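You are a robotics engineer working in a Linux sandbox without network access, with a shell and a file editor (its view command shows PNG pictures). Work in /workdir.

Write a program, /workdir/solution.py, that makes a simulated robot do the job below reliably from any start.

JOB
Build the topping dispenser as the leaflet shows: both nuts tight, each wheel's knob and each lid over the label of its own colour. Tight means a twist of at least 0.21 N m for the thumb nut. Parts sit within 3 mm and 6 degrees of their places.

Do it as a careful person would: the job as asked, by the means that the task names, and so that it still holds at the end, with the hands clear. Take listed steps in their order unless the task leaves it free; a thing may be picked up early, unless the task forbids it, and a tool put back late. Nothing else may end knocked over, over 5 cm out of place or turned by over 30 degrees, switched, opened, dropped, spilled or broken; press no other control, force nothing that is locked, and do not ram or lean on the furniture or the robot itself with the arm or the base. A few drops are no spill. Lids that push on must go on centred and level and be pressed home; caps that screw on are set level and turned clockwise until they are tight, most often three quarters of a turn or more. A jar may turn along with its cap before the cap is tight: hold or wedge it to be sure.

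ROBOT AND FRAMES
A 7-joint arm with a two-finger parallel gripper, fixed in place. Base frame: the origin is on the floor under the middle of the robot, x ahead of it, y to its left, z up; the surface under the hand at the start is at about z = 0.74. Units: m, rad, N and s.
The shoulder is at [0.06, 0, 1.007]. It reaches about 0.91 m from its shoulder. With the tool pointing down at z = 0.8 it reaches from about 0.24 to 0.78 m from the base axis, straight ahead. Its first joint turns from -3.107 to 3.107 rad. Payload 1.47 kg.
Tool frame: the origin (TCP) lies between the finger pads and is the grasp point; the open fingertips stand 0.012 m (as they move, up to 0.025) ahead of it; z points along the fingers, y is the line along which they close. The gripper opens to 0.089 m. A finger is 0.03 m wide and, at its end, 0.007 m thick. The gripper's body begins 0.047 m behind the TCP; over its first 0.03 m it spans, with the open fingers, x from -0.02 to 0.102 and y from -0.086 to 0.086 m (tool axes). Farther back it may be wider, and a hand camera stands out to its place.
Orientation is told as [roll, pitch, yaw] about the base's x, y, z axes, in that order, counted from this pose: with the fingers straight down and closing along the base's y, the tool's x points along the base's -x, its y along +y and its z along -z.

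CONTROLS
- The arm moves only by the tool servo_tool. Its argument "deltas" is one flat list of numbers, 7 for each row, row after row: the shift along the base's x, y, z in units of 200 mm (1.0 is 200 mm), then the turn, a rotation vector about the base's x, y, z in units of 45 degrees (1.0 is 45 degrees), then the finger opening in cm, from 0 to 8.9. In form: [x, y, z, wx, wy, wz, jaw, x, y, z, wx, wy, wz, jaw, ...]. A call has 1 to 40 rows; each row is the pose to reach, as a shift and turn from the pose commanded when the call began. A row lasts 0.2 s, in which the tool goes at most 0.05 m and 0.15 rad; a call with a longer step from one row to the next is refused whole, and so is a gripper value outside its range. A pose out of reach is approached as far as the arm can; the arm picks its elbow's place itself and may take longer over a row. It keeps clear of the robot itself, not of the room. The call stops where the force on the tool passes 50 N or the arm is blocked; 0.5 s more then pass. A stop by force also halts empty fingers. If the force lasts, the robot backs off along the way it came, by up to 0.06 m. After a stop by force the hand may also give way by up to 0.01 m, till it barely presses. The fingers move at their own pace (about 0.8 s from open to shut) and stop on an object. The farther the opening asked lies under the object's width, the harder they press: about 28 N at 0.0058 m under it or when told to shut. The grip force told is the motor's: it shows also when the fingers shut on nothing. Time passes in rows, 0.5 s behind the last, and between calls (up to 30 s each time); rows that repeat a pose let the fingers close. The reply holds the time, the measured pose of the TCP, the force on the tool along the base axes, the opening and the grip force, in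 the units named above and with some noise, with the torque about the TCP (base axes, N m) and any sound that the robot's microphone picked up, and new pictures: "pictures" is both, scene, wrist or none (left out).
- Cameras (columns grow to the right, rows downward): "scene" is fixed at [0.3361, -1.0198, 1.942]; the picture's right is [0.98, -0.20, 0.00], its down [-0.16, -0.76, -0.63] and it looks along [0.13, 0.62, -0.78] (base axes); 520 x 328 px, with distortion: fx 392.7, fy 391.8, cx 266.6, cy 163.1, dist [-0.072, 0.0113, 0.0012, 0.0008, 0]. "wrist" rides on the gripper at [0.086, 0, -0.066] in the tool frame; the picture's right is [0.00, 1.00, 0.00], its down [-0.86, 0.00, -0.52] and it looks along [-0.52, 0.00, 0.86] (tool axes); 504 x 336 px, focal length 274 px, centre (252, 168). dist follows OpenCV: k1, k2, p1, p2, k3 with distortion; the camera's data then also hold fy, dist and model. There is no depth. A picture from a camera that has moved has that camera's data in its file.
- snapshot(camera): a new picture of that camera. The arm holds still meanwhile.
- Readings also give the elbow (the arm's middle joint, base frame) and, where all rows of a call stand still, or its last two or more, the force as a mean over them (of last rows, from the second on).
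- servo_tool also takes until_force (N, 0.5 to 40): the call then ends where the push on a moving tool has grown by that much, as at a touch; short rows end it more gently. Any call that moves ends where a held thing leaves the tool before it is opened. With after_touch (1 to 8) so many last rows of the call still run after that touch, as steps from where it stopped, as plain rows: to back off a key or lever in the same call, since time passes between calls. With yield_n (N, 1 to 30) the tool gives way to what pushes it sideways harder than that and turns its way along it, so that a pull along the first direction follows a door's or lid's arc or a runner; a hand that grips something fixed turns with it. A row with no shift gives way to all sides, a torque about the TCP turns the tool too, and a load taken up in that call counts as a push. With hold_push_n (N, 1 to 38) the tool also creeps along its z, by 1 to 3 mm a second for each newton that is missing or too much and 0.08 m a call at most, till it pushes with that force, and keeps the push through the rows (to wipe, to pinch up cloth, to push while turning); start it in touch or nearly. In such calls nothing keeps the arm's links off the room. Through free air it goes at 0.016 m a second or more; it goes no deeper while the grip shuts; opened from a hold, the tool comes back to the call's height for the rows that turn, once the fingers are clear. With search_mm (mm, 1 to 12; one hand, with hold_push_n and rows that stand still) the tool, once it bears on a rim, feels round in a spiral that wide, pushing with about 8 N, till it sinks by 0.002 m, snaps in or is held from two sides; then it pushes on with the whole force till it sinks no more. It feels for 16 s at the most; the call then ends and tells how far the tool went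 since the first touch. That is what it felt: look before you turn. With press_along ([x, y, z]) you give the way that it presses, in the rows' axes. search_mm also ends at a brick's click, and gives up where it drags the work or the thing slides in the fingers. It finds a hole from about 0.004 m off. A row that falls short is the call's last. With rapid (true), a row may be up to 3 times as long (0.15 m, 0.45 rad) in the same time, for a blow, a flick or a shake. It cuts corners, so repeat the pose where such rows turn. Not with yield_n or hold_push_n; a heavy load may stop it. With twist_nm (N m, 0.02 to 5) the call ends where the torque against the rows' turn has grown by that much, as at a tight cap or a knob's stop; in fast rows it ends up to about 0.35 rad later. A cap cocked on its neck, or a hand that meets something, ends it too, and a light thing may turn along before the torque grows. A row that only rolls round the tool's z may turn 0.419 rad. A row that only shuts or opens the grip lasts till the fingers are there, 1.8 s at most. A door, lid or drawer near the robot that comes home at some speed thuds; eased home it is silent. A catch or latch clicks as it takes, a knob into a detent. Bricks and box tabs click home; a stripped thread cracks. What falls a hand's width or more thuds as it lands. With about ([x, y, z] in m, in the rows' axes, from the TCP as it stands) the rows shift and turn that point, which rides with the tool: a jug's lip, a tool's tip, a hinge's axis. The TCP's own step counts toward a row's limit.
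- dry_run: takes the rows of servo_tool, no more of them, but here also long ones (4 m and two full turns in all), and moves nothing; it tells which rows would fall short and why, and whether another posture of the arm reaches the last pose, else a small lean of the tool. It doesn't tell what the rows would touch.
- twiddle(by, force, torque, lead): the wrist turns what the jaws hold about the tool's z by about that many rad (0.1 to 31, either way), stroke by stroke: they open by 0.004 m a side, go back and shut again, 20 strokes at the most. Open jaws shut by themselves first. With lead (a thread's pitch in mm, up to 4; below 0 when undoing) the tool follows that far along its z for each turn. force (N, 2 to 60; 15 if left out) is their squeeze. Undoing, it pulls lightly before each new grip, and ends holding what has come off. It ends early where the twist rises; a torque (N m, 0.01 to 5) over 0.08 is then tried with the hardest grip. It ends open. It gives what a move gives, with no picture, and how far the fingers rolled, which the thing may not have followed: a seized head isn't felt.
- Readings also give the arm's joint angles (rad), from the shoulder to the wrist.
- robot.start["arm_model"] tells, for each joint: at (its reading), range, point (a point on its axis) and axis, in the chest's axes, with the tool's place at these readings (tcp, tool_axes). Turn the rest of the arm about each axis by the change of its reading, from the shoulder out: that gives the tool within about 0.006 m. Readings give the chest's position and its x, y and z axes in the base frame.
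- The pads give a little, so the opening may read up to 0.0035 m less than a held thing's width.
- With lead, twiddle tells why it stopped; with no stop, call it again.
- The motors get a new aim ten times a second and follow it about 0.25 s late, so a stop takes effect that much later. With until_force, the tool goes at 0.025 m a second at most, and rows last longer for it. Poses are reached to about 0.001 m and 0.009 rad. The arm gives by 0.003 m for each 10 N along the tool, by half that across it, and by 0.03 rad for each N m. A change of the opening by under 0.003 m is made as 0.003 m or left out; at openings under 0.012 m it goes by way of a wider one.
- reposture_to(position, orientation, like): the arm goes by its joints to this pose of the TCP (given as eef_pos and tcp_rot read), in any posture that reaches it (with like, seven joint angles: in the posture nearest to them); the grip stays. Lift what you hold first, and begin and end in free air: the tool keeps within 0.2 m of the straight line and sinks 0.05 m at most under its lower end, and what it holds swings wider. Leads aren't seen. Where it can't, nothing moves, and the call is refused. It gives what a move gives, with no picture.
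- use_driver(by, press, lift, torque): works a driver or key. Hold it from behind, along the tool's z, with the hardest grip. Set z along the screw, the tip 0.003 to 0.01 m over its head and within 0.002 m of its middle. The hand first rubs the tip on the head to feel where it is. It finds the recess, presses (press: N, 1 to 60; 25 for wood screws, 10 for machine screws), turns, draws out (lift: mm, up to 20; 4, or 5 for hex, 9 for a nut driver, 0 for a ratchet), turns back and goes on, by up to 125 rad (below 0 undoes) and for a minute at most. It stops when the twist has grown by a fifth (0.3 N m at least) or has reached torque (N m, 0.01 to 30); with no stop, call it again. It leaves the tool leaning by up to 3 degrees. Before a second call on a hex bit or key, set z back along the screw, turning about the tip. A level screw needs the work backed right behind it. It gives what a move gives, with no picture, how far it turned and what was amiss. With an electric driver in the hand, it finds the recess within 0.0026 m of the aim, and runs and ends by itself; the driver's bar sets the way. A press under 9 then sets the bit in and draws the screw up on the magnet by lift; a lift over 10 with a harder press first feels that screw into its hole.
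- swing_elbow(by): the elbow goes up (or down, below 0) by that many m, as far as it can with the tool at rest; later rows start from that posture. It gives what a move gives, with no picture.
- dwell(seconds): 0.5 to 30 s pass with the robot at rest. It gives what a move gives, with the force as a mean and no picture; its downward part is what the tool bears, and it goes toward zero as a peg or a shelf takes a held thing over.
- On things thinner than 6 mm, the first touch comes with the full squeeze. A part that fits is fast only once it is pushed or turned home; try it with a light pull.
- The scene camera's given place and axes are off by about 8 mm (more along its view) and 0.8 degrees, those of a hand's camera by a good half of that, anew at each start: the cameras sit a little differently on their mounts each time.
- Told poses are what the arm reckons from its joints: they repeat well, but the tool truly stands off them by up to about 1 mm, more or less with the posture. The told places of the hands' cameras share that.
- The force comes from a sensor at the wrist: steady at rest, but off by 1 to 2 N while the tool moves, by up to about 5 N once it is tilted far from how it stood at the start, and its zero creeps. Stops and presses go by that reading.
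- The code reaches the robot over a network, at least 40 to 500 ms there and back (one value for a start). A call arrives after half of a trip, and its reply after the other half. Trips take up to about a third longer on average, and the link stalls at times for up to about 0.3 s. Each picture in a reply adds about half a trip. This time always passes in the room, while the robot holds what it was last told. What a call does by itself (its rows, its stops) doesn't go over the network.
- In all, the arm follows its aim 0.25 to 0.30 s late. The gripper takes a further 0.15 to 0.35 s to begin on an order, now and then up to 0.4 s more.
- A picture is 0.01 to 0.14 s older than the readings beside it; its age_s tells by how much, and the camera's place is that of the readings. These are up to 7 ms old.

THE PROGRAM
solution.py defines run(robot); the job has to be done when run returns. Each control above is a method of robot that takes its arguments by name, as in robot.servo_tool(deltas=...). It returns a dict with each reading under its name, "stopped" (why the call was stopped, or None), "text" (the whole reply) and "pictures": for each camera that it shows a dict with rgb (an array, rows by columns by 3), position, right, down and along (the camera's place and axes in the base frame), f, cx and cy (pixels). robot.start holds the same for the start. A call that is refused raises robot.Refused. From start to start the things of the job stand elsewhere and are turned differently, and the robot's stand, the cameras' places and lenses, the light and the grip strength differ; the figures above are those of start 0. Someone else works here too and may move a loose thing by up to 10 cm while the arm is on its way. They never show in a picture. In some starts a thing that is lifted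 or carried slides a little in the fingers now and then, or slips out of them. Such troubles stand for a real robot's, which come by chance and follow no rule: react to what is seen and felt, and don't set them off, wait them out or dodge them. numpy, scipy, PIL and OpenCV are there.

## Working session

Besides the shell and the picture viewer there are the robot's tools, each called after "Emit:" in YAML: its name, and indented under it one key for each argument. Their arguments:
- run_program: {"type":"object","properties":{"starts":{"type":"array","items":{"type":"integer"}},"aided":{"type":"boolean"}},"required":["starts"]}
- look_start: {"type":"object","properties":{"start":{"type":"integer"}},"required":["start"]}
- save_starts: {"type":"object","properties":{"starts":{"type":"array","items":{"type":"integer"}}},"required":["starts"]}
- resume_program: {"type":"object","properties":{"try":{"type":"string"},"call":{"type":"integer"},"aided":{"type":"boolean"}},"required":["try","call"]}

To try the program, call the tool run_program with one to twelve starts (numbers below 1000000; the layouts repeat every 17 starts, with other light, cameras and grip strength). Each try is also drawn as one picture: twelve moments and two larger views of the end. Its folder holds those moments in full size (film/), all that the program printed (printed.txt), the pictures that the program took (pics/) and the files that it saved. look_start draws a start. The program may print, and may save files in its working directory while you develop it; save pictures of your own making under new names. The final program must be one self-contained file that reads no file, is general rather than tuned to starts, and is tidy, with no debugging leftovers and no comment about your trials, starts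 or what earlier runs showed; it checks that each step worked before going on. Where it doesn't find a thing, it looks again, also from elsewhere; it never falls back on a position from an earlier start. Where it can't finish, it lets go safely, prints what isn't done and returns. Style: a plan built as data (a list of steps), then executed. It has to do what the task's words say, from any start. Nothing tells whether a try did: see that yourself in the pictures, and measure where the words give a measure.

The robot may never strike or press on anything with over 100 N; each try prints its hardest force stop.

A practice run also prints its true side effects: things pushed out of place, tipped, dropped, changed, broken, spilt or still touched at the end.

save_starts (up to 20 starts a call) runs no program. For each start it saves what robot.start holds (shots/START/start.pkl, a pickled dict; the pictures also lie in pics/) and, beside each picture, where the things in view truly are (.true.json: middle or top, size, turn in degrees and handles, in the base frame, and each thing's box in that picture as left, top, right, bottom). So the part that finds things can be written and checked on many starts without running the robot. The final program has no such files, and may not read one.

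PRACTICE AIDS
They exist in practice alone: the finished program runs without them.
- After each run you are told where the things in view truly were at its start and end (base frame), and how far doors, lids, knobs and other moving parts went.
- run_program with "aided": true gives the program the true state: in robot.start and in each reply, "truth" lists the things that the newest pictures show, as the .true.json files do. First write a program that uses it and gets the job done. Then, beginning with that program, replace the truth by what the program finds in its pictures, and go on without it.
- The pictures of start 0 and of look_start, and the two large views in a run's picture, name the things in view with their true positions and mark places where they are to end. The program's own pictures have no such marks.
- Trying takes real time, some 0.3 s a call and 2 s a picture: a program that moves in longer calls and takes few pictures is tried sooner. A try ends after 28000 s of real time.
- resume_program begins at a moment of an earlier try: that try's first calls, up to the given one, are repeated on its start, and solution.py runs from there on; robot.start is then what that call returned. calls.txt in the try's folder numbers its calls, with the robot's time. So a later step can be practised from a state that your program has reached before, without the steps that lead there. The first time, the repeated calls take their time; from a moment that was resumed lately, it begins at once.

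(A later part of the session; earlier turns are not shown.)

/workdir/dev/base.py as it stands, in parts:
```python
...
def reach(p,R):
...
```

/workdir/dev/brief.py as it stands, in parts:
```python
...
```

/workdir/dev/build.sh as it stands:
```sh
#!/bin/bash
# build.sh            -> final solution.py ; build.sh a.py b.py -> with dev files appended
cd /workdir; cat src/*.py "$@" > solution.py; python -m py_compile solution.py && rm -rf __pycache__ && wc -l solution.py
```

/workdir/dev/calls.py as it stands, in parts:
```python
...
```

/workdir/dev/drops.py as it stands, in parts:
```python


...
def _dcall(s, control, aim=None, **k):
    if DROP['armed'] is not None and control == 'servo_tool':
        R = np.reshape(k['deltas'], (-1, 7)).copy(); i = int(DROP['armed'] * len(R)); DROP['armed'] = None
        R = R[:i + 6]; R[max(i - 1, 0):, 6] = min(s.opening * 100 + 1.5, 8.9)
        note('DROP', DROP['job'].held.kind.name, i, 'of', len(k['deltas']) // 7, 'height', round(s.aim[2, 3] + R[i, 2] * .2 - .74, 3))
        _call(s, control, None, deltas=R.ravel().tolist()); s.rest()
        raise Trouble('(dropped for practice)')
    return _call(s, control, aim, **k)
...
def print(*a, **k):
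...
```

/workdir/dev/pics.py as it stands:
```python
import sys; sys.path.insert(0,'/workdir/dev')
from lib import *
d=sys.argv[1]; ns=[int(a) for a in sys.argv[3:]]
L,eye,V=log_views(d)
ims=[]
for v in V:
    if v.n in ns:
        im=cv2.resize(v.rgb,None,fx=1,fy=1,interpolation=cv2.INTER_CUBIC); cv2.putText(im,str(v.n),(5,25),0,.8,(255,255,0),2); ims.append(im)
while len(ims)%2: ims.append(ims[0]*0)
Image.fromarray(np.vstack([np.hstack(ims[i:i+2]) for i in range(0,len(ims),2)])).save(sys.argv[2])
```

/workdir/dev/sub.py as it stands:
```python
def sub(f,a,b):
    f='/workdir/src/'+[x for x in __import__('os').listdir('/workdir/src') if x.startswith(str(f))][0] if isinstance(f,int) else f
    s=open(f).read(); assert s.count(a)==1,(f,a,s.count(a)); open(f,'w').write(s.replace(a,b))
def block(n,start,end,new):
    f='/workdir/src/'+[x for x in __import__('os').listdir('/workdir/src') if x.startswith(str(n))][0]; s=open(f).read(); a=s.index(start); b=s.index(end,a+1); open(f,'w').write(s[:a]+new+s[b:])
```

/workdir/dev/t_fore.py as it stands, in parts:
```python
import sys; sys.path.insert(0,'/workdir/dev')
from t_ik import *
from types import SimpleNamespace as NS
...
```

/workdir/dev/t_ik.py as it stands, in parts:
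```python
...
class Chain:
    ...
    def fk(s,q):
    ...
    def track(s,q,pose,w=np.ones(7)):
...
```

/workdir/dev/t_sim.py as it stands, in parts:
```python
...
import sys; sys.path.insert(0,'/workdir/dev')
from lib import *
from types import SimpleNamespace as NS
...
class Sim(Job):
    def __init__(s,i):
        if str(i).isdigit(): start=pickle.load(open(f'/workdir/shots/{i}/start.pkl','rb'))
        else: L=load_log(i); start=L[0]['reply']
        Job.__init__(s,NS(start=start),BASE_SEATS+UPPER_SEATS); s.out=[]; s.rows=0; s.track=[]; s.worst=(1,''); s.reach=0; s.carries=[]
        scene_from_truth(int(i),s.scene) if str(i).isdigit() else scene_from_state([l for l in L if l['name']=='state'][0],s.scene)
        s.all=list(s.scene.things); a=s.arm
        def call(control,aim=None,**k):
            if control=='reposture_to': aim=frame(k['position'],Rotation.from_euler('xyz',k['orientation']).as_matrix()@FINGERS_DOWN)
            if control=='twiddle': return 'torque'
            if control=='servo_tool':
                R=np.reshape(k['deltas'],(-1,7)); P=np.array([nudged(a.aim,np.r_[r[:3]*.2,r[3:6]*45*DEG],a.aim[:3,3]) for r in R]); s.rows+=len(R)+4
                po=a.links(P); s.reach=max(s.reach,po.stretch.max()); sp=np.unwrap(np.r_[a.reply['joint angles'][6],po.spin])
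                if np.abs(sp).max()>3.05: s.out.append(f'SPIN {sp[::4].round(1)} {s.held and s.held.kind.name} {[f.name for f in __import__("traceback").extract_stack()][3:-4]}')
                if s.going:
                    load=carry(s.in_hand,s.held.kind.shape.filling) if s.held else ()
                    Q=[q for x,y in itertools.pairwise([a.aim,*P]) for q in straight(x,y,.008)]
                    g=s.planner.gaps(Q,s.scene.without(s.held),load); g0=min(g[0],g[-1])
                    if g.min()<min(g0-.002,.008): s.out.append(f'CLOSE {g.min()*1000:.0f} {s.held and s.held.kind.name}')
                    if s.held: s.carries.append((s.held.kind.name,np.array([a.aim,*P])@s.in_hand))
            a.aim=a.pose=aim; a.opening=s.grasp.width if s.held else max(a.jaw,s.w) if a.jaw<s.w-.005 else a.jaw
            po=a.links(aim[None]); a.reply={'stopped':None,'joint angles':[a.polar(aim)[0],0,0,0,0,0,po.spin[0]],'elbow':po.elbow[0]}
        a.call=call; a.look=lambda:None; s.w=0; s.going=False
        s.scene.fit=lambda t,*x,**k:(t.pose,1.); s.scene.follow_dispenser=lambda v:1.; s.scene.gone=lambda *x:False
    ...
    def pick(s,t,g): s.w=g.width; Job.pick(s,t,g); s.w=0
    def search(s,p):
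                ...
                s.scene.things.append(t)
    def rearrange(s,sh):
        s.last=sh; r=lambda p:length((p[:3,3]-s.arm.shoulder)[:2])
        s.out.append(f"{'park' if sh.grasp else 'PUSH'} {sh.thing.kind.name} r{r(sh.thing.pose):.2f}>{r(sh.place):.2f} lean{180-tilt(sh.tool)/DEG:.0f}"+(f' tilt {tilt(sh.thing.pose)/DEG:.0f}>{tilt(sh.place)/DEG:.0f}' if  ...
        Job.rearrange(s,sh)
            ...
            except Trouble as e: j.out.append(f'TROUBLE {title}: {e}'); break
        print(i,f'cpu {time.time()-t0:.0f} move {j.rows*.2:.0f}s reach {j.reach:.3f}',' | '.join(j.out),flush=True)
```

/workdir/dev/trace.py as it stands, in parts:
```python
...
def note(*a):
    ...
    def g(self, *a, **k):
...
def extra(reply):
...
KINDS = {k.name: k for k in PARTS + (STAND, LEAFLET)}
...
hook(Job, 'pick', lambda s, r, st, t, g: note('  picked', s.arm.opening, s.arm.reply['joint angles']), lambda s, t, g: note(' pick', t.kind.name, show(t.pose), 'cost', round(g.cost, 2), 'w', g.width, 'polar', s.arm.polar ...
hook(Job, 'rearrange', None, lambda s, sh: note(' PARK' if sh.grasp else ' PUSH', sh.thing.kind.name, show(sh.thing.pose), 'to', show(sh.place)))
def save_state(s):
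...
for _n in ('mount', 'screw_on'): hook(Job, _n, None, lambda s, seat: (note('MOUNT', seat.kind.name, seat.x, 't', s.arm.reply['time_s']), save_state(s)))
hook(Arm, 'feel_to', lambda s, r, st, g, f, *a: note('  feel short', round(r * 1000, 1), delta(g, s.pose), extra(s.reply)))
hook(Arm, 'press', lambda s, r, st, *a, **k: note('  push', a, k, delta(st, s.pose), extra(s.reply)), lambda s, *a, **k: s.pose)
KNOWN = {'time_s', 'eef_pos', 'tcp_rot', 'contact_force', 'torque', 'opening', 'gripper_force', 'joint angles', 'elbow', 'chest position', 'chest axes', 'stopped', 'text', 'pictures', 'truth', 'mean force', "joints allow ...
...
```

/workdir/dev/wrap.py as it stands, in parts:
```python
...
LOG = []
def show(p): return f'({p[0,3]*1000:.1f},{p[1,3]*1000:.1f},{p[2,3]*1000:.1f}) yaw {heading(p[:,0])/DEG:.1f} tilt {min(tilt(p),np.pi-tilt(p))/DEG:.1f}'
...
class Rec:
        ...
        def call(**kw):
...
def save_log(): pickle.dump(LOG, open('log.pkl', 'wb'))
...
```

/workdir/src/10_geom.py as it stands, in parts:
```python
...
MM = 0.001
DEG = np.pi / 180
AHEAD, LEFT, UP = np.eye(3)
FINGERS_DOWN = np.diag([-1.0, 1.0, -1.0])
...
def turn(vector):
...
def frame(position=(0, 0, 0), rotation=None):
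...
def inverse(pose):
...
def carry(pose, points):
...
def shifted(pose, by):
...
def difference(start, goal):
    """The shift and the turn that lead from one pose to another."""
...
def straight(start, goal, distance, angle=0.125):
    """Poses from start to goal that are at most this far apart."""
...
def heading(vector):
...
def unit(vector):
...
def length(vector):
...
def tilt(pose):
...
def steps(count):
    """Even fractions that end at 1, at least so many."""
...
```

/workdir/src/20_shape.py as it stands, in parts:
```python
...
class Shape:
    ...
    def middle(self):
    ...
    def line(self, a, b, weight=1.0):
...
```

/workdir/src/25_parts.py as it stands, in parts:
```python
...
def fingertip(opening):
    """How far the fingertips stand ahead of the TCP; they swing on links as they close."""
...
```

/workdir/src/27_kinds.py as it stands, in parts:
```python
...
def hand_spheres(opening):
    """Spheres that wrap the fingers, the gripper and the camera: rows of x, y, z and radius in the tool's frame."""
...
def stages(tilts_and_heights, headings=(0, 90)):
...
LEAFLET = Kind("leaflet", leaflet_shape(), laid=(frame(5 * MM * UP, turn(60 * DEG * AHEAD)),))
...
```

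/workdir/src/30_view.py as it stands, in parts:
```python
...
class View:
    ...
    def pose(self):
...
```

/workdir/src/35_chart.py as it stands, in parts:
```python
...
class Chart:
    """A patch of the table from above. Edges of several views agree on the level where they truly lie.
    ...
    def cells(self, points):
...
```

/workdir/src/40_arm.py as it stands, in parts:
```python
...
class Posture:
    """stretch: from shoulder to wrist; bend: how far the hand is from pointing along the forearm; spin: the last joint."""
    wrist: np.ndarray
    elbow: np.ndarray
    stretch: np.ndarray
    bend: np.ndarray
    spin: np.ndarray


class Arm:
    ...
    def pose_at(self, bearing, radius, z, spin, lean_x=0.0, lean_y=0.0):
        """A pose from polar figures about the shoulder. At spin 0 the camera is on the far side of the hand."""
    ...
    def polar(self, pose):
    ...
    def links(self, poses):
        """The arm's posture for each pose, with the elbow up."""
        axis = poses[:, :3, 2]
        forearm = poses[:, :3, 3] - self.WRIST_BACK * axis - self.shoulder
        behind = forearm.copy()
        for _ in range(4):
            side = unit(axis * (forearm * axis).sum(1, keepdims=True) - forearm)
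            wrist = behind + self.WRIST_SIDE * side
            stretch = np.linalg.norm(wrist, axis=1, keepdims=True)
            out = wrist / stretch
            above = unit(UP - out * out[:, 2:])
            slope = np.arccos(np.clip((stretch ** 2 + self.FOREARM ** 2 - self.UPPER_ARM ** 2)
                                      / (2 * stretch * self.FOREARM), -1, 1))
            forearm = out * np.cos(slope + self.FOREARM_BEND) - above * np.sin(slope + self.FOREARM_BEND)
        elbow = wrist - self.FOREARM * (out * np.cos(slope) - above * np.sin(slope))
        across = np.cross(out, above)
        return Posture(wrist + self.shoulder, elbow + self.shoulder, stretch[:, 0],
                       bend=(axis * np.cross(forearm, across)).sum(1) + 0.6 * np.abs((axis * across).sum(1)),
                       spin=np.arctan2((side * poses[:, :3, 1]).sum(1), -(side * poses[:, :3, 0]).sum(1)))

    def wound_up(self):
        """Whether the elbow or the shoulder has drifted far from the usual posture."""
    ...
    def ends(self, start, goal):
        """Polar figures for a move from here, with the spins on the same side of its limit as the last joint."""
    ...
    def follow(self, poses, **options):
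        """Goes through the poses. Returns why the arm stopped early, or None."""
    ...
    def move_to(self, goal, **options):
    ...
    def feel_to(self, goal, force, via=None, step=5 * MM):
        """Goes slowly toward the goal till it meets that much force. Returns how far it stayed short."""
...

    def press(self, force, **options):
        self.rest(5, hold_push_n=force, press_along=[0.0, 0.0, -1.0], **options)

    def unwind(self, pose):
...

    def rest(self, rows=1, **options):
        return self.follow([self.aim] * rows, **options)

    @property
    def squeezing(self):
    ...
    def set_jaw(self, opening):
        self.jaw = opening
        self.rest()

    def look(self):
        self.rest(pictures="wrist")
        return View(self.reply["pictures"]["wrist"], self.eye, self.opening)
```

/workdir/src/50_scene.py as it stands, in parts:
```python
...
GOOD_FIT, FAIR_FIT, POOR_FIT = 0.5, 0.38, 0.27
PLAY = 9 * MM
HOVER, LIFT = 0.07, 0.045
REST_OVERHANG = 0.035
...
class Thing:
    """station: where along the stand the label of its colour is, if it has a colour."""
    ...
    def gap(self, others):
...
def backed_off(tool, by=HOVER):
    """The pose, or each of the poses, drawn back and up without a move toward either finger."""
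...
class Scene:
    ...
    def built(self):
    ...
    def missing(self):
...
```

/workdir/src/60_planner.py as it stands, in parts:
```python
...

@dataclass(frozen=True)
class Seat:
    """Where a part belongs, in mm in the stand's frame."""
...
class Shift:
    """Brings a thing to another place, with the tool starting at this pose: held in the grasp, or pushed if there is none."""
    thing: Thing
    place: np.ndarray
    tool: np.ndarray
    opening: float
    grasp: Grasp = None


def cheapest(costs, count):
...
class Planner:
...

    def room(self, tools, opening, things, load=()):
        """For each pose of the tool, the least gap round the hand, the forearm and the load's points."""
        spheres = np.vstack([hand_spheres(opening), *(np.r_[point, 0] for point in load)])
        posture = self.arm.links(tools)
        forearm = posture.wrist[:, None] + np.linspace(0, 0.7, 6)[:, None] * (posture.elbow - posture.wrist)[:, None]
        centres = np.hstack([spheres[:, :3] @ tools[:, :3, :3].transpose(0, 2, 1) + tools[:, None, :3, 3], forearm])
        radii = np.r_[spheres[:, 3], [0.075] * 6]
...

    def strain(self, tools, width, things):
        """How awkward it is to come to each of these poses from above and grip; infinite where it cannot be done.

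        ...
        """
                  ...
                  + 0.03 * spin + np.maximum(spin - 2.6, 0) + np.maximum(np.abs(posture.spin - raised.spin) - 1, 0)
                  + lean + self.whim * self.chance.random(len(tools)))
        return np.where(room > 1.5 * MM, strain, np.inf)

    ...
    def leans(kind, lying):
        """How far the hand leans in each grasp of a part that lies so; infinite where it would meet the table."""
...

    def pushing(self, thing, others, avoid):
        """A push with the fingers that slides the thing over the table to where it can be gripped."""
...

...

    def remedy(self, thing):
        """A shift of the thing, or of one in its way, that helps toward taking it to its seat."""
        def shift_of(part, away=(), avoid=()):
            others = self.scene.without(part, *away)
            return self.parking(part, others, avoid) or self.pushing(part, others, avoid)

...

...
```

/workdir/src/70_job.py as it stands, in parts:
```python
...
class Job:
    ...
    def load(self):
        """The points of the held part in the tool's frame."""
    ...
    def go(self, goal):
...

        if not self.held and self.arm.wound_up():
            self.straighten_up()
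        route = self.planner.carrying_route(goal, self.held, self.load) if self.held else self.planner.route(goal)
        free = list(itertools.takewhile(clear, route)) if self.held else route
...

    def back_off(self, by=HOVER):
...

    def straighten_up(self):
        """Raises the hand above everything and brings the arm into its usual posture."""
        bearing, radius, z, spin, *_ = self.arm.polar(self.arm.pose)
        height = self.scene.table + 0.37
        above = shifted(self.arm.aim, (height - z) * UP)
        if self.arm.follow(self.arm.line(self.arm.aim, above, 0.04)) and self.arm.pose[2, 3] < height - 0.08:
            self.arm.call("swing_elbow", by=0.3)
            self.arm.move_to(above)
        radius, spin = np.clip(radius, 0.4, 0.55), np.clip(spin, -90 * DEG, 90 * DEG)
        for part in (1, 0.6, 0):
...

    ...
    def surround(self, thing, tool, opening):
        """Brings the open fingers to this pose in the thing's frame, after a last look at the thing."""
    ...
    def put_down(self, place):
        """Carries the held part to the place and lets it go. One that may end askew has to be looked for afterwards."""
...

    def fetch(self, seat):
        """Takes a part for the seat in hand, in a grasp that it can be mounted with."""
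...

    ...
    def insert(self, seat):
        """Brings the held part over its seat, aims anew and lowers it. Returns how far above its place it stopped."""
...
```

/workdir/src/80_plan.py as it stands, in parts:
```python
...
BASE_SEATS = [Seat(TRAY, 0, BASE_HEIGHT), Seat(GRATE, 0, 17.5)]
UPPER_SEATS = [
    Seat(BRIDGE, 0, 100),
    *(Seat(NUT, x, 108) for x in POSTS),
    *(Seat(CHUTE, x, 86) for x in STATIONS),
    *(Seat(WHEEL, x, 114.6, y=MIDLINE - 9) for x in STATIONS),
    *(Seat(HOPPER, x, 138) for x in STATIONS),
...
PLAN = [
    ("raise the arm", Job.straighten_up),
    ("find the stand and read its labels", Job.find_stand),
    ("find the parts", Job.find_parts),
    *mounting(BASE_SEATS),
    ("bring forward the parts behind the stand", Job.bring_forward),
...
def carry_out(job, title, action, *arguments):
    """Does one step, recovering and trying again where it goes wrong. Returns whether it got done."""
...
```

```bash
cd /workdir && python - <<'E'
import sys; sys.path.insert(0,'dev')
from sub import *
sub(60,'''    """Brings a thing to another place, with the tool starting at this pose: held in the grasp, or pushed if there is none."""
''','''    """Brings a thing to another place, with the tool starting at this pose: held in a grasp, dragged, or else pushed."""
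''')
sub(60,"    grasp: Grasp = None\n","    grasp: Grasp = None\n    dragged: bool = False\n")
block(60,"    def pushing(","    def remedy(",'''    def slides(self, thing, others, avoid):
        """Shifts over the table that bring the thing to where it can be gripped, the shortest first."""
        def can_be_gripped(part):
            return np.isfinite(self.costs(part.kind, part.pose, others, useful)).any()

        inward, jam = heading(self.arm.shoulder - thing.middle), min(thing.gap(others), 0) - 2 * MM
        along, useful = heading(thing.pose[:, 0]), np.min([self.leans(thing.kind, lying) for lying in self.stages(thing)], 0)
        if not avoid and can_be_gripped(thing):
            return
        for distance, angle in itertools.product((0.06, 0.1, 0.15, 0.2, 0.27), sorted(range(-165, 181, 15), key=abs)):
            way = distance * turn((along + 15 * DEG * np.round((inward - along) / (15 * DEG)) + angle * DEG) * UP)[:, 0]
            path = [Thing(thing.kind, shifted(thing.pose, part * way)) for part in steps(distance / 0.015)]
            column, row = self.scene.chart.cells(path[-1].middle)
            if (self.scene.area[row, column] and all(each.gap(others) > jam for each in path) and path[-1].gap(avoid) > 0
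                    and all(map(can_be_gripped, path[-2:]))):
                yield way

    def sliding(self, thing, others, avoid):
        """A push from behind, or a drag with the fingertips on top, that slides the thing to where it can be gripped."""
        on_top = self.draggers(thing, others)
        for way in self.slides(thing, others, avoid):
            opening = np.clip(0.4 * np.ptp(thing.points @ np.cross(UP, unit(way))), NARROW, 0.07)
            for tools, opening in ((self.pushers(thing, others, unit(way), opening), opening), (on_top, NARROW)):
                costs = 20 * tools[:, 2, 3]
                for part in np.linspace(0, 1, 5):
                    costs += self.strain(frame(part * (way + 0.01 * unit(way))) @ tools, opening - PLAY, others) / 2.5
                if np.isfinite(costs).any():
                    return Shift(thing, shifted(thing.pose, way), tools[costs.argmin()], opening, dragged=tools is on_top)
        return None

    def pushers(self, thing, others, way, opening):
        """Poses with the fingertips low down and just behind the thing."""
        foot = np.r_[thing.middle[:2], thing.points[:, 2].min()]
        points = [foot + height * UP - back * way for back in np.arange(0.01, 0.22, 0.005) for height in (5 * MM, 17 * MM)]
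        rotations = [turn(lean * DEG * np.cross(UP, way)) @ turn((heading(way) + spin * DEG) * UP) @ FINGERS_DOWN
                     for lean in (0, 20, 30, 40, 50, -20, -35) for spin in range(0, 360, 90)]
        return self.about_to_touch(thing, others, way, opening, points, rotations)

    def draggers(self, thing, others):
        """Poses with the fingertips just above the thing."""
        points = [thing.middle + height * UP for height in np.arange(0, 0.08, 0.004)]
        rotations = [turn((heading(self.arm.shoulder - thing.middle) + aside * DEG) * UP) @ turn(lean * DEG * LEFT) @ FINGERS_DOWN
                     for lean in (0, 20, 30, 40, 50, 60, -20) for aside in range(-90, 91, 15)]
        return self.about_to_touch(thing, others, -UP, NARROW, points, rotations)

    def about_to_touch(self, thing, others, way, opening, points, rotations):
        """Of the poses with the fingertips at these points, those that can be reached and meet the thing a little farther on."""
        tools, fingers = [], hand_spheres(opening)
        fingers = fingers[fingers[:, 2] > 0]
        for rotation in rotations:
            tips = np.r_[fingertip(opening) * rotation[:2, 2], (fingers[:, :3] @ rotation[2] - fingers[:, 3]).min()]
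            tools += [frame(point - tips, rotation) for point in points]
        tools = np.array(tools)
        tools = tools[self.room(frame(0.016 * way) @ tools, opening, [thing]) < -MM]
        return tools[np.isfinite(self.strain(tools, opening - PLAY, [thing, *others]))]

''')
sub(60,"or self.pushing(part","or self.sliding(part")
sub(50,"PLAY = 9 * MM\n","PLAY, NARROW = 9 * MM, 16 * MM\n")
block(70,"    def rearrange(","    def fetch(",'''    def slide(self, shift):
        """Pushes or drags a part over the table. It has to be looked for afterwards."""
        thing, way = shift.thing, difference(shift.thing.pose, shift.place)[0]
        self.surround(thing, inverse(thing.pose) @ shift.tool, shift.opening)
        self.scene.things.remove(thing)
        self.focus = thing.middle + way
        if shift.dragged:
            self.arm.feel_to(shifted(self.arm.aim, -0.03 * UP), 2.5, step=2 * MM)
            self.arm.press(5, self.arm.line(self.arm.aim, shifted(self.arm.aim, way + 0.01 * unit(way)), 5 * MM))
        else:
            self.arm.feel_to(shifted(self.arm.aim, way + 0.01 * unit(way)), 12)
            self.arm.move_to(shifted(self.arm.aim, -0.008 * unit(way)))
        self.back_off()

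    def rearrange(self, shift):
        if shift.grasp:
            self.pick(shift.thing, shift.grasp)
            self.put_down(shift.place)
        else:
            self.slide(shift)
        if self.scene.missing():
            self.search(self.focus)

''')
sub(40,'''    def press(self, force, **options):
        self.rest(5, hold_push_n=force, press_along=[0.0, 0.0, -1.0], **options)
''','''    def press(self, force, poses=None, **options):
        """Bears down with the force, on the spot or while going through the poses."""
        self.follow(poses or [self.aim] * 5, hold_push_n=force, press_along=[0.0, 0.0, -1.0], **options)
''')
sub(40,'''    def rest(self, rows=1, **options):
        return self.follow([self.aim] * rows, **options)

''','')
sub(40,"        self.rest()\n","        self.follow([self.aim])\n")
sub(40,'        self.rest(pictures="wrist")\n','        self.follow([self.aim], pictures="wrist")\n')
sub('/workdir/dev/drops.py','s.rest()','s.follow([s.aim])')
sub('/workdir/dev/trace.py',"note('  push', a, k,","note('  push', a[:1], k,")
sub('/workdir/dev/trace.py',"' PARK' if sh.grasp else ' PUSH'","' PARK' if sh.grasp else ' PUSHdrag' if sh.dragged else ' PUSH'")
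sub('/workdir/dev/t_sim.py',"'park' if sh.grasp else 'PUSH'","'park' if sh.grasp else 'DRAG' if sh.dragged else 'PUSH'")
E
cat > dev/resume.py <<'E'


# ---- dev: resume with the logged state. RESUME = (run, call, seats to do)
def resumed(robot):
    global REC
    d, n, _ = RESUME; L = pickle.load(open(f'/workdir/runs/{d}/log.pkl', 'rb')); now = robot.start
    REC = Rec(robot); REC.start = L[0]['reply']; REC.n = n; LOG[0] = L[0]
    job = Job(REC, BASE_SEATS + UPPER_SEATS); sc = job.scene; st = [l for l in L if l['name'] == 'state' and l['n'] <= n][-1]
    job.arm.note(now); job.arm.aim = job.arm.pose; job.arm.eye.error = st['error']; job.arm.jaw = now['opening']
    sc.things = [Thing(KINDS[a], b, c, e) for a, b, c, e in st['things']]; sc.stand = sc.things[0]
    for k, v in st['attrs'].items(): setattr(sc, k, v)
    low, size = st['chart']; sc.chart = Chart([], low, low + 1, sc.table); sc.chart.size = size
    sc.bare, sc.area = (np.unpackbits(st[k])[:size.prod()].reshape(size[::-1]) > 0 for k in ('bare', 'area'))
    for s in job.planner.seats:
        for t in sc.built():
            if t.kind is s.kind and length(t.pose[:3, 3] - s.pose(sc.stand)[:3, 3]) < .02: sc.filled[s] = t
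    return job
def run(robot):
    job = resumed(robot)
    try:
        if 'trial' in globals(): trial(job)
        for step in [p for p in PLAN if len(p) > 2 and p[2] not in job.scene.filled][:RESUME[2]]: print(step[0], carry_out(job, *step))
    except Exception: print(traceback.format_exc()[-600:])
    finally: save_log()
E
export OMP_NUM_THREADS=1; (python dev/t_last.py 018_start208; python dev/t_sim.py 1; for i in 11 33 56 77; do python dev/t_fall.py $i $((i+1)); done) > /tmp/a.txt 2>&1 & (for i in 96 101 124; do python dev/t_fall.py $i $((i+1)); done; for i in 21 24 39 41 63; do python dev/t_rand.py $i $((i+1)); done) > /tmp/b.txt 2>&1; wait; cat /tmp/a.txt /tmp/b.txt | sed 's/SPIN \[-2..\] None \[\]//' | cut -c1-200
```

```text
018_start208 ok 5s DRAG hopper r0.75>0.65 lean20 tilt 90>90 | park hopper r0.65>0.55 lean1 tilt 90>90 | park hopper r0.55>0.57 lean32 tilt 90>0
1 cpu 23 move 471s reach 0.644 DRAG grate r0.80>0.70 lean20 | park chute r0.76>0.61 lean15 | park paddle wheel r0.60>0.60 lean0 | park lid r0.59>0.57 lean15
11 lid 145 [-0.36  0.22] r0.83 top33 ok 6s DRAG r0.83>0.77 lean30 tilt 145>145 | park r0.77>0.59 lean25 tilt 145>145 | park r0.59>0.60 lean15 tilt 145>60
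33 hopper 90 [-0.36  0.19] r0.83 top-135 ok 5s  | DRAG r0.86>0.76 lean30 tilt 90>90 | park r0.76>0.66 lean10 tilt 90>90 | park r0.66>0.66 lean40 tilt 90>0
56 chute 64 [-0.46  0.33] r0.90 top-28 FAIL there is no way to take the chute 9s 
77 paddle wheel 90 [0.35 0.13] r0.81 top91 ok 3s DRAG r0.81>0.66 lean30 tilt 90>90 | park r0.66>0.55 lean32 tilt 90>0
96 chute 180 [-0.39  0.23] r0.88 top-117 ok 8s  | park hopper r0.79>0.61 lean28 | DRAG r0.88>0.81 lean50 tilt 180>180 | park r0.81>0.60 lean30 tilt 180>180 | park r0.60>0.58 lean20 tilt 180>90 | park 
101 lid 145 [-0.09  0.16] r0.70 top-91 ok 5s  | DRAG r0.70>0.63 lean0 tilt 145>145 | park r0.63>0.55 lean65 tilt 145>45
124 hopper 90 [-0.36  0.13] r0.79 top46 ok 4s  | DRAG r0.75>0.69 lean20 tilt 90>90 | park r0.69>0.70 lean10 tilt 90>90 | park r0.70>0.58 lean62 tilt 90>0
21 cpu 28 4 DRAG paddle wheel r0.83>0.77 lean50 early | DRAG thumb nut r0.76>0.78 lean20
24 cpu 24 3 DRAG paddle wheel r0.83>0.73 lean30 early
39 cpu 28 5 DRAG paddle wheel r0.83>0.77 lean30 early | DRAG thumb nut r0.62>0.65 lean0
41 cpu 26 4 DRAG paddle wheel r0.82>0.70 lean30 early
63 cpu 53 0 TROUBLE bring forward the parts behind the stand: there is no way to take the thumb nut
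```

```bash
cd /workdir && cat > /tmp/r.py <<'E'
RESUME=('018_start208',449,1)
def trial(job):
    a=job.arm
    def rep(t): print(t,a.reply['time_s'],np.round(a.reply['joint angles'],2),'dev',round(1000*length(a.links(a.pose[None]).elbow[0]-a.reply['elbow'])),show(a.pose),a.reply['stopped'])
    job.straighten_up(); rep('start')
    for lx in (0.5,0.3,0.25):
        a.move_to(a.pose_at(0,0.6,1.1,0.5,lx,-0.3)); rep('lean')
        try: a.call('swing_elbow',by=0.3); rep('swung')
        except Trouble as e: print(e)
    print(extra(a.reply))
    job.straighten_up()
E
dev/build.sh dev/wrap.py dev/trace.py dev/resume.py /tmp/r.py; grep -m2 MOUNT runs/018_start205/note.txt
```

```text
2196 solution.py
[47] MOUNT crumb tray 0 t 100.3
[64] MOUNT grate 0 t 160.4
```

Emit:
resume_program:
  try: "018_start208"
  call: 449

```text
start 208: the program ran to its end; ended at 2264 s after 179 calls; force stops 0; side effects: topper hopper2 is still touched; picture: runs/019_start208/film.png
truly, at the start (base frame, m): dispenser stand middle [0.448, -0.324, 0.801], turned -93.0 degrees; crumb tray middle [0.397, -0.636, 0.748], turned -95.0 degrees; tray grate middle [0.48, -0.637, 0.749], turned -94.0 degrees; bridge plate middle [0.321, -0.306, 0.756], turned 84.0 degrees; chute middle [0.444, 0.161, 0.77], turned -84.0 degrees; purple paddle wheel middle [0.555, -0.662, 0.757], turned -14.0 degrees; hopper middle [0.59, 0.018, 0.789], turned 157.0 degrees; purple hopper lid middle [0.306, -0.084, 0.752], turned 179.0 degrees; chute middle [0.676, 0.12, 0.77], turned -55.0 degrees; orange paddle wheel middle [0.266, -0.674, 0.757], turned 60.0 degrees; hopper middle [0.59, -0.185, 0.789], turned 7.0 degrees; orange hopper lid middle [0.477, -0.015, 0.752], turned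 -101.0 degrees; chute middle [0.57, -0.077, 0.77], turned -1.0 degrees; green paddle wheel middle [0.312, -0.55, 0.757], turned -48.0 degrees; hopper middle [0.584, -0.314, 0.789], turned -131.0 degrees; green hopper lid middle [0.347, 0.035, 0.752], turned -141.0 degrees
truly, at the end (base frame, m): dispenser stand middle [0.447, -0.323, 0.801], turned -93.0 degrees; crumb tray middle [0.456, -0.323, 0.762], turned -93.0 degrees; tray grate middle [0.455, -0.323, 0.767], turned -93.0 degrees; bridge plate middle [0.455, -0.324, 0.844], turned 87.0 degrees; chute middle [0.459, -0.244, 0.856], turned -93.0 degrees; purple paddle wheel middle [0.451, -0.244, 0.872], turned -92.0 degrees; hopper middle [0.459, -0.244, 0.927], turned 87.0 degrees; purple hopper lid middle [0.306, -0.084, 0.752], turned 179.0 degrees; chute middle [0.456, -0.324, 0.856], turned -93.0 degrees; orange paddle wheel middle [0.447, -0.323, 0.872], turned -93.0 degrees; hopper middle [0.456, -0.324, 0.927], turned -93.0 degrees; orange hopper lid middle [0.482, -0.014, 0.752], turned -105.0 degrees; chute middle [0.452, -0.404, 0.856], turned 88.0 degrees; green paddle wheel middle [0.443, -0.403, 0.872], turned -92.0 degrees; hopper middle [0.608, -0.579, 0.769], turned -55.0 degrees; green hopper lid middle [0.347, 0.035, 0.752], turned -141.0 degrees
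start 1630.0 [-0.74  0.29 -0.06  1.26  0.02  1.59  1.56] dev 3 (445.9,-392.3,1109.9) yaw -135.2 tilt 0.0 None
lean 1634.7 [-0.43  0.23  0.28  1.52  0.5   1.21  0.2 ] dev 13 (659.8,0.7,1100.1) yaw -29.1 tilt 33.2 None
swung 1636.0 [-0.43  0.23  0.28  1.52  0.51  1.21  0.2 ] dev 13 (659.6,0.4,1099.9) yaw -29.2 tilt 33.2 None
lean 1637.5 [-0.35  0.21  0.27  1.53  0.3   1.15  0.32] dev 12 (660.8,-0.3,1100.1) yaw -30.2 tilt 24.7 None
swung 1638.8 [-0.35  0.21  0.27  1.53  0.3   1.15  0.32] dev 12 (660.8,-0.4,1100.1) yaw -30.2 tilt 24.7 None
lean 1640.0 [-0.33  0.2   0.27  1.52  0.23  1.15  0.36] dev 12 (660.1,-0.4,1099.7) yaw -29.9 tilt 22.1 None
swung 1641.3 [-0.33  0.2   0.27  1.53  0.23  1.15  0.35] dev 12 (659.3,0.0,1099.7) yaw -29.8 tilt 22.1 None
contact_force: [0.5, 0.2, 0.5] | out of reach, approached as far as the arm can: row 1
mount the right hopper: unforeseen TypeError("<lambda>() got an unexpected keyword argument 'step'")
mount the right hopper: unforeseen TypeError("<lambda>() got an unexpected keyword argument 'step'")
mount the right hopper: unforeseen TypeError("<lambda>() got an unexpected keyword argument 'step'")
mount the right hopper: unforeseen TypeError("<lambda>() got an unexpected keyword argument 'step'")
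mount the right hopper: unforeseen TypeError("<lambda>() got an unexpected keyword argument 'step'")
mount the right hopper: unforeseen TypeError("<lambda>() got an unexpected keyword argument 'step'")
mount the right hopper False
```

```bash
cd /workdir && sed -i "s/lambda s, r, st, g, f, \*a: note/lambda s, r, st, g, f, *a, **k: note/" dev/trace.py && cat > /tmp/r.py <<'E'
RESUME=('018_start208',449,1)
def trial(job):
    a=job.arm
    def rep(t): print(t,a.reply['time_s'],a.reply['joint angles'][2],'dev',round(1000*length(a.links(a.pose[None]).elbow[0]-a.reply['elbow'])),show(a.pose),a.reply['stopped'])
    job.straighten_up(); a.move_to(a.pose_at(0,0.6,1.1,0.5,0.2,-0.3))
    for by in (0.008,0.02,0.08):
        try: a.call('swing_elbow',by=-by); rep('down'); a.call('swing_elbow',by=0.3); rep('swung')
        except Trouble as e: print(e)
    job.straighten_up()
E
dev/build.sh dev/wrap.py dev/trace.py dev/resume.py /tmp/r.py
```

```text
2194 solution.py
```

Emit:
resume_program:
  try: "018_start208"
  call: 449

```text
start 208: the program ran to its end; ended at 2010 s after 113 calls; force stops 0; side effects: none; picture: runs/020_start208/film.png
truly, at the start (base frame, m): dispenser stand middle [0.448, -0.324, 0.801], turned -93.0 degrees; crumb tray middle [0.397, -0.636, 0.748], turned -95.0 degrees; tray grate middle [0.48, -0.637, 0.749], turned -94.0 degrees; bridge plate middle [0.321, -0.306, 0.756], turned 84.0 degrees; chute middle [0.444, 0.161, 0.77], turned -84.0 degrees; purple paddle wheel middle [0.555, -0.662, 0.757], turned -14.0 degrees; hopper middle [0.59, 0.018, 0.789], turned 157.0 degrees; purple hopper lid middle [0.306, -0.084, 0.752], turned 179.0 degrees; chute middle [0.676, 0.12, 0.77], turned -55.0 degrees; orange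 paddle wheel middle [0.266, -0.674, 0.757], turned 60.0 degrees; hopper middle [0.59, -0.185, 0.789], turned 7.0 degrees; orange hopper lid middle [0.477, -0.015, 0.752], turned -101.0 degrees; chute middle [0.57, -0.077, 0.77], turned -1.0 degrees; green paddle wheel middle [0.312, -0.55, 0.757], turned -48.0 degrees; hopper middle [0.584, -0.314, 0.789], turned -131.0 degrees; green hopper lid middle [0.347, 0.035, 0.752], turned -141.0 degrees
truly, at the end (base frame, m): dispenser stand middle [0.447, -0.323, 0.801], turned -93.0 degrees; crumb tray middle [0.456, -0.323, 0.762], turned -93.0 degrees; tray grate middle [0.455, -0.323, 0.767], turned -93.0 degrees; bridge plate middle [0.455, -0.324, 0.844], turned 87.0 degrees; chute middle [0.459, -0.244, 0.856], turned -93.0 degrees; purple paddle wheel middle [0.451, -0.244, 0.872], turned -92.0 degrees; hopper middle [0.459, -0.244, 0.927], turned 87.0 degrees; purple hopper lid middle [0.306, -0.084, 0.752], turned 179.0 degrees; chute middle [0.456, -0.324, 0.856], turned -93.0 degrees; orange paddle wheel middle [0.447, -0.323, 0.872], turned -93.0 degrees; hopper middle [0.456, -0.324, 0.927], turned -93.0 degrees; orange hopper lid middle [0.482, -0.014, 0.752], turned -105.0 degrees; chute middle [0.452, -0.404, 0.856], turned 87.0 degrees; green paddle wheel middle [0.443, -0.404, 0.872], turned -93.0 degrees; hopper middle [0.453, -0.404, 0.927], turned 87.0 degrees; green hopper lid middle [0.347, 0.035, 0.752], turned -141.0 degrees
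down 1635.3 0.833 dev 42 (659.8,-0.7,1100.2) yaw -30.3 tilt 20.7 None
swung 1636.7 0.829 dev 42 (659.8,-0.3,1100.1) yaw -30.3 tilt 20.7 None
down 1638.5 1.302 dev 97 (659.8,-0.3,1100.4) yaw -30.3 tilt 20.7 None
swung 1640.2 0.97 dev 53 (660.0,-0.5,1100.4) yaw -30.3 tilt 20.7 None
down 1642.2 1.724 dev 195 (660.3,-0.4,1100.6) yaw -30.5 tilt 20.9 None
swung 1644.5 0.752 dev 37 (660.1,-0.2,1100.4) yaw -30.3 tilt 20.6 None
mount the right hopper: something is in the way where the hopper was to be put down
mount the right hopper True
```

```bash
cd /workdir && python dev/brief.py 020_start208; grep -A3 PUSHdrag runs/020_start208/note.txt | cut -c1-150 | head -5; grep "  push" runs/020_start208/note.txt | head -1 | cut -c1-200; grep -B4 "in the way" runs/020_start208/note.txt | cut -c1-170; python - <<'E'
import sys; sys.path.insert(0,'dev')
from sub import *
f='/workdir/dev/t_sim.py'
sub(f,"from lib import *","from t_ik import *")
sub(f,"        s.all=list(s.scene.things); a=s.arm\n","        s.all=list(s.scene.things); a=s.arm; C=Chain(start); s.q=np.array(start['joint angles']); s.fore=[]; s.unw=0\n")
sub(f,"            if control=='twiddle'","""            if control=='reposture_to':
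                s.q=np.array(k['like']); s.unw+=1
                for p in straight(C.fk(s.q)[0],aim,.03): s.q=C.track(s.q,p)
            if control=='twiddle'""")
sub(f,"""                if np.abs(sp).max()>3.05: s.out""","""                E=[]; sp=[]
                for p in P: s.q=C.track(s.q,p); E.append(C.fk(s.q)[2][[5,3]]); sp.append(s.q[6])
                sp=np.array(sp); E=np.array(E); seg=E[:,:1]+np.linspace(0,1,9)[:,None]*(E[:,1:]-E[:,:1]); g=np.min([(t.distance(seg)-np.array([0,.005,.01,.02,.025,.03,.03,.03,.03])).min(1) for t in s.scene.things if t.mounted or t.kind is LEAFLET],0); w=g.argmin()
                if g[w]<.064 and s.going: s.out.append(f'FORE {g[w]*1000:.0f} {w+1}/{len(P)} lean{180-tilt(P[w])/DEG:.0f} side{a.polar(P[w])[4]/DEG:.0f} dev{length(po.elbow[0]-E[0,1])*1000:.0f}>{length(po.elbow[w]-E[w,1])*1000:.0f} {s.held and s.held.kind.name}')
                if np.abs(sp).max()>3.05: s.out""")
sub(f,"'joint angles':[a.polar(aim)[0],0,0,0,0,0,po.spin[0]],'elbow':po.elbow[0]}","'joint angles':list(s.q),'elbow':C.fk(s.q)[2][3]}")
E
cat > dev/all_sim.sh <<'E'
#!/bin/bash
cd /workdir; export OMP_NUM_THREADS=1
python dev/t_sim.py 018_start20{5,6,7,8,9} 018_start21{1,3,5,6} > /tmp/a.txt 2>&1 &
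python dev/t_sim.py 018_start217 017_start{127,129,133,134,136,142} 014_start118 > /tmp/b.txt 2>&1; wait
cat /tmp/a.txt /tmp/b.txt | python -c "
import sys,re
for l in sys.stdin:
    h,_,r=l.strip().partition('reach '); o=[x.strip() for x in r[6:].split('|')]; e=[x for x in o if x and not x.startswith('park')]
    if e or not r: print(h[:13] if r else l[:200],len(o)-len(e),' | '.join(e)[:400])"
E
chmod +x dev/all_sim.sh; dev/all_sim.sh
```

```text
== 020_start208 <hopper 80> 460 PUSHdrag hopper t89>89; 492 found hopper [ 547 -497 770] t90; 492 PARK hopper t89>89; 500 !something is in way where hopper was to be put down; 535 found hopper [509 112 769] t90; <hopper 80> 535 PARK hopper t90>0
[460]  PUSHdrag hopper (594.4,-530.1,769.5) yaw 21.9 tilt 89.9 to (534.4,-450.1,769.5) yaw 21.9 tilt 89.9
[462]   fit hopper [ 0.  -0.1 -0.8] [0.4 0.  0. ] 0.54 | in stand (199.1,156.2,28.9) yaw 115.0 tilt 89.9
[463]   feel short 0.1 [ 0.6 -0.2  0. ] [-0.2  0.1  0.2] contact_force: [-0.1, -0.1, 0.8]
[464]   feel short 16.8 [  5.9  -0.1 -15.8] [-0.1  0.1  0.1] contact_force: [-0.2, -0.3, 1.3] | stopped in row 10: the force on the tool changed by as
[465]   push (5,) {} [-94.6 -40.  -34.3] [-0.   0.4 -0.1] contact_force: [1.9, -2.7, 4.8]
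[497]   feel short 0.0 [-0.4  0.5  0. ] [0.  0.1 0. ] contact_force: [-0.3, -0.5, -0.5]
[497]   picked 0.0649 [-0.752, 0.99, -0.08, 0.934, 0.066, 1.229, 0.51]
[499]   grip hopper [-1.1 -0.   7.5] [-0.2  8.8 -0. ] True
[500]   feel short 17.6 [ -1.7   0.3 -17.5] [-0.1 -0.   0.3] contact_force: [-0.4, -0.7, 0.8] | stopped in row 8: the force on the tool changed by as much as was asked; t
[500] TROUBLE something is in the way where the hopper was to be put down
018_start205  3 DRAG grate r0.80>0.70 lean20
017_start129  5 DRAG chute r0.82>0.77 lean30
```

```bash
cd /workdir && export OMP_NUM_THREADS=1; python dev/t_last.py 018_start207:369 018_start216:347; python dev/calls.py 018_start216 347 353 | cut -c1-170;  timeout 520 python dev/t_fall.py 0 65 > /tmp/a.txt 2>&1 & timeout 520 python dev/t_fall.py 65 130 > /tmp/b.txt 2>&1; wait; cat /tmp/a.txt /tmp/b.txt > /tmp/fall1.txt; wc -l /tmp/fall1.txt; grep -v " ok " /tmp/fall1.txt | cut -c1-100; grep -o "FORE[^|]*\|SPIN[^|]*\|CLOSE[^|]*" /tmp/fall1.txt | cut -c1-120
```

```text
018_start207:369 ok 3s park lid r0.84>0.57 lean40
018_start216:347 ok 2s park hopper r0.81>0.58 lean40
347 servo_ {'deltas': 1, 'pictures': 'wrist'} t1067 [0.346 0.283 1.056] [ 0.   -0.   -1.41] F [ 0.8 -0.3 -0.4] op 0.0741 q [ 0.26 -0.3   0.45  2.05  0.13  1.36 -1.07] 
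348 servo_ {'deltas': 17} t1072 [0.414 0.707 0.901] [ 0.    0.7  -1.31] F [ 1.  -0.5 -0.7] op 0.0741 q [ 0.68  1.02  0.6   1.06  0.06  0.69 -0.97] 
349 servo_ {'deltas': 1, 'pictures': 'wrist'} t1073 [0.413 0.708 0.901] [ 0.    0.7  -1.31] F [ 0.8 -0.4 -0.5] op 0.0741 q [ 0.68  1.02  0.6   1.06  0.06  0.69 -0.97] 
350 servo_ {'deltas': 15, 'until_force': 6} t1077 [0.407 0.731 0.835] [ 0.    0.7  -1.31] F [ 1.2 -0.3 -0.5] op 0.0741 q [ 0.76  1.19  0.57  0.92  0.04  0.64 -0.99] 
351 servo_ {'deltas': 1} t1078 [0.407 0.731 0.835] [ 0.    0.7  -1.31] F [1. 0. 0.] op 0.0649 q [ 0.76  1.2   0.57  0.92  0.04  0.65 -0.99] 
352 servo_ {'deltas': 2} t1080 [0.411 0.716 0.877] [ 0.    0.7  -1.31] F [ 0.8 -0.5 -1. ] op 0.0649 q [ 0.71  1.08  0.59  1.03  0.05  0.66 -0.97] 
353 servo_ {'deltas': 18} t1084 [0.543 0.29  0.877] [-0.   0.7 -2.1] F [ 0.9 -0.4 -1.1] op 0.0649 q [-0.54  0.41  1.09  2.31  0.6   0.05 -1.22] 
130 /tmp/fall1.txt
56 chute 64 [-0.46  0.33] r0.90 top-28 FAIL there is no way to take the chute 9s 
SPIN [2.6 3.2 3.  2.7] ['rearrange', 'rearrange', 'put_down', 'go']
CLOSE 5 None 
CLOSE -1 
```

```bash
cd /workdir && export OMP_NUM_THREADS=1; sed -i 's/if g\[w\]<.064 and s.going/if g[w]<FORE and len(P)>1/; s/^KINDS=/FORE=float(__import__("os").environ.get("FORE",.064))\nKINDS=/' dev/t_sim.py; FORE=.13 python dev/t_last.py 018_start207:369 018_start216:347; python - <<'E'
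import sys; sys.path.insert(0,'/workdir/dev')
from t_ik import *
L=pickle.load(open('runs/018_start207/log.pkl','rb')); C=Chain(L[0]['reply']); r=[l for l in L if l['n']==375 and 'reply' in l][0]['reply']
st=[l for l in L if l['name']=='state' and l['n']<=375][-1]; S=inverse(st['things'][0][1])
print(carry(S,C.fk(np.array(r['joint angles']))[2])[3:])
E
python dev/pics.py 2>&1 | tail -1; ls runs/018_start207/film | head -20
```

```text
018_start207:369 ok 3s park lid r0.84>0.57 lean40 | FORE 112 26/26 lean40 side-14 dev1>34 None | FORE 81 14/14 lean40 side-13 dev34>26 None | FORE 88 1/2 lean40 side-14 dev30>30 lid | FORE 81 16/18 lean40 side37 dev24>198 lid | FORE 102 1/10 lean40 side37 dev204>204 lid | FORE 102 2/3 lean40 side37 dev205>204 None | FORE 122 1/7 lean40 side38 dev196>196 None
018_start216:347 ok 2s park hopper r0.81>0.58 lean40 | FORE 106 18/18 lean40 side27 dev0>2 None | FORE 59 14/14 lean40 side26 dev2>0 None | FORE 73 1/2 lean40 side26 dev1>1 hopper | FORE 93 6/18 lean40 side23 dev1>1 hopper | FORE 76 10/10 lean40 side19 dev8>9 hopper | FORE 96 1/3 lean40 side19 dev8>8 None | FORE 114 14/14 lean0 side0 dev24>28 None
[[ 0.072 -0.254  0.419]
 [-0.18  -0.062  0.269]
 [-0.18  -0.062  0.269]
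 [-0.277 -0.006  0.216]]
IndexError: list index out of range
00_0s.png
01_26s.png
02_62s.png
03_88s.png
04_169s.png
05_209s.png
06_344s.png
07_513s.png
08_785s.png
09_975s.png
10_1268s.png
11_1338s.png
```

```bash
cd /workdir && export OMP_NUM_THREADS=1; sed -i 's/if g\[w\]<FORE and len(P)>1/if g[w]<FORE and len(P)>3 and length(po.elbow[w]-E[w,1])>.07/; s/"FORE",.064/"FORE",.105/' dev/t_sim.py; dev/all_sim.sh; python - <<'E'
import sys; sys.path.insert(0,'dev')
from sub import *
sub(40,'''    """stretch: from shoulder to wrist; bend: how far the hand is from pointing along the forearm; spin: the last joint."""
''','''    """The arm for a row of poses.

    stretch: from shoulder to wrist; bend: how far the hand is from pointing along the forearm; askew: how far it
    leans out of the arm's plane, which makes the elbow drift aside; spin: the last joint.
    """
''')
sub(40,"    bend: np.ndarray\n","    bend: np.ndarray\n    askew: np.ndarray\n")
sub(40,'''        return Posture(wrist + self.shoulder, elbow + self.shoulder, stretch[:, 0],
                       bend=(axis * np.cross(forearm, across)).sum(1) + 0.6 * np.abs((axis * across).sum(1)),
''','''        askew = np.abs((axis * across).sum(1))
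        return Posture(wrist + self.shoulder, elbow + self.shoulder, stretch[:, 0],
                       bend=(axis * np.cross(forearm, across)).sum(1) + 0.6 * askew, askew=askew,
''')
sub(60,"+ lean + self.whim","+ lean + 2 * posture.askew ** 2 + self.whim")
E
echo; dev/all_sim.sh
```

```text
018_start205  3 DRAG grate r0.80>0.70 lean20
018_start207  3 FORE 104 16/18 lean40 side37 dev59>122 lid
018_start209  2 FORE 88 10/10 lean28 side3 dev69>72 hopper
018_start217  2 FORE 99 10/10 lean28 side3 dev102>107 chute | FORE 98 16/16 lean15 side-10 dev16>76 None | FORE 54 14/14 lean15 side-10 dev78>97 None | FORE 85 1/16 lean15 side-8 dev89>89 lid | FORE 97 14/14 lean0 side0 dev71>81 None
017_start129  5 DRAG chute r0.82>0.77 lean30
017_start136  3 FORE 79 14/14 lean15 side-10 dev105>113 None | FORE 99 10/10 lean15 side-4 dev118>124 lid
014_start118  2 FORE 104 14/14 lean0 side0 dev66>71 None

018_start205  3 DRAG grate r0.80>0.70 lean20
018_start209  2 FORE 88 10/10 lean28 side3 dev69>72 hopper
018_start217  2 FORE 99 10/10 lean28 side3 dev102>107 chute | FORE 98 16/16 lean15 side-10 dev16>76 None | FORE 54 14/14 lean15 side-10 dev78>97 None | FORE 85 1/16 lean15 side-8 dev89>89 lid | FORE 97 14/14 lean0 side0 dev71>81 None
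017_start129  5 DRAG chute r0.82>0.77 lean30
017_start133  4 FORE 57 10/10 lean50 side30 dev69>114 hopper
017_start136  3 FORE 75 14/14 lean15 side8 dev95>105 None | FORE 90 10/10 lean15 side0 dev104>112 lid
```

```bash
cd /workdir && export OMP_NUM_THREADS=1; python - <<'E'
import sys; sys.path.insert(0,'dev')
from sub import *
block(60,"    def room(","    def strain(",'''    def clearance(self, centres, radii, things, reach):
        """For each row of spheres, their least gap to the table and to the things within reach."""
        gaps = centres[..., 2] - self.scene.table
        for thing in things:
            low, high = thing.points.min(0), thing.points.max(0)
            close = np.maximum(low - centres, centres - high).max(-1) < radii + reach
            gaps[close] = np.minimum(gaps[close], thing.distance(centres[close]))
        return (gaps - radii).min(1)

    def elbow_room(self, tools, things):
        """For each pose of the tool, the least gap round the forearm."""
        posture = self.arm.links(tools)
        forearm = posture.wrist[:, None] + np.linspace(0, 0.7, 6)[:, None] * (posture.elbow - posture.wrist)[:, None]
        return self.clearance(forearm, 0.075, things, ELBOW_ROOM)

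    def room(self, tools, opening, things, load=()):
        """For each pose of the tool, the least gap round the hand, the forearm and the load's points."""
        spheres = np.vstack([hand_spheres(opening), *(np.r_[point, 0] for point in load)])
        centres = spheres[:, :3] @ tools[:, :3, :3].transpose(0, 2, 1) + tools[:, None, :3, 3]
        return np.minimum(self.clearance(centres, spheres[:, 3], things, 0.03), self.elbow_room(tools, things))

''')
sub(60,"""                  + lean + 2 * posture.askew ** 2 + self.whim * self.chance.random(len(tools)))
""","""                  + np.maximum(1 - self.elbow_room(tools, things) / ELBOW_ROOM, 0)
                  + lean + 2 * posture.askew ** 2 + self.whim * self.chance.random(len(tools)))
""")
sub(60,"@dataclass(frozen=True)\nclass Seat:","ELBOW_ROOM = 0.05\n\n\n@dataclass(frozen=True)\nclass Seat:")
sub(70,"""        if not self.held and self.arm.wound_up():
            self.straighten_up()
""","""        cramped = self.planner.elbow_room(backed_off(goal[None], -HOVER), self.scene.things)[0] < ELBOW_ROOM
        if not self.held and (cramped or self.arm.wound_up()):
            self.straighten_up(goal)
""")
sub(70,'''    def straighten_up(self):
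        """Raises the hand above everything and brings the arm into its usual posture."""
        bearing, radius, z, spin, *_ = self.arm.polar(self.arm.pose)
        height = self.scene.table + 0.37
        above = shifted(self.arm.aim, (height - z) * UP)
''','''    def straighten_up(self, toward=None):
        """Raises the hand above everything and brings the arm into its usual posture, ready for the pose that is to follow."""
        bearing, radius, _, spin, *_ = self.arm.polar(self.arm.pose) if toward is None else self.arm.ends(toward, toward)[1]
        height = self.scene.table + 0.37
        above = shifted(self.arm.aim, (height - self.arm.pose[2, 3]) * UP)
''')
sub(70,"np.clip(spin, -90 * DEG, 90 * DEG)","np.clip(spin, -140 * DEG, 140 * DEG)")
sub('/workdir/dev/t_sim.py',"cpu {time.time()-t0:.0f} move","u{j.unw} cpu {time.time()-t0:.0f} move")
E
dev/all_sim.sh; cut -d' ' -f2,4 /tmp/a.txt /tmp/b.txt | tr '\n' ','; grep -c reposture runs/018_*/calls.txt | cut -d: -f2 | tr '\n' ' '; grep -h "was refused" runs/*/note.txt | cut -c1-250 | sort | uniq | head -3
```

```text
018_start205  3 DRAG grate r0.80>0.70 lean20
018_start211  4 FORE 90 10/10 lean28 side4 dev76>83 lid
018_start216  3 FORE 65 16/17 lean50 side29 dev29>252 hopper | FORE 75 9/10 lean50 side28 dev248>224 hopper | FORE 103 1/6 lean50 side29 dev269>269 None
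017_start129  5 DRAG chute r0.82>0.77 lean30
017_start133  4 FORE 56 10/10 lean50 side30 dev69>115 hopper
017_start136  3 FORE 98 7/7 lean28 side13 dev33>91 lid | FORE 83 10/10 lean28 side12 dev91>99 lid
017_start142  2 FORE 99 10/10 lean15 side0 dev74>78 lid
u3 31,u1 27,u5 29,u6 28,u2 28,u5 32,u5 32,u4 30,u6 25,u4 31,u3 25,u3 34,u3 35,u3 27,u4 32,u4 26,u5 25,4 4 6 13 4 6 4 5 8 6 [12] TROUBLE reposture_to was refused: it found no way there; nothing moved
[149] TROUBLE servo_tool was refused: deltas must be a list of 7 to 280 entries
[14] TROUBLE reposture_to was refused: it found no way there; nothing moved
```

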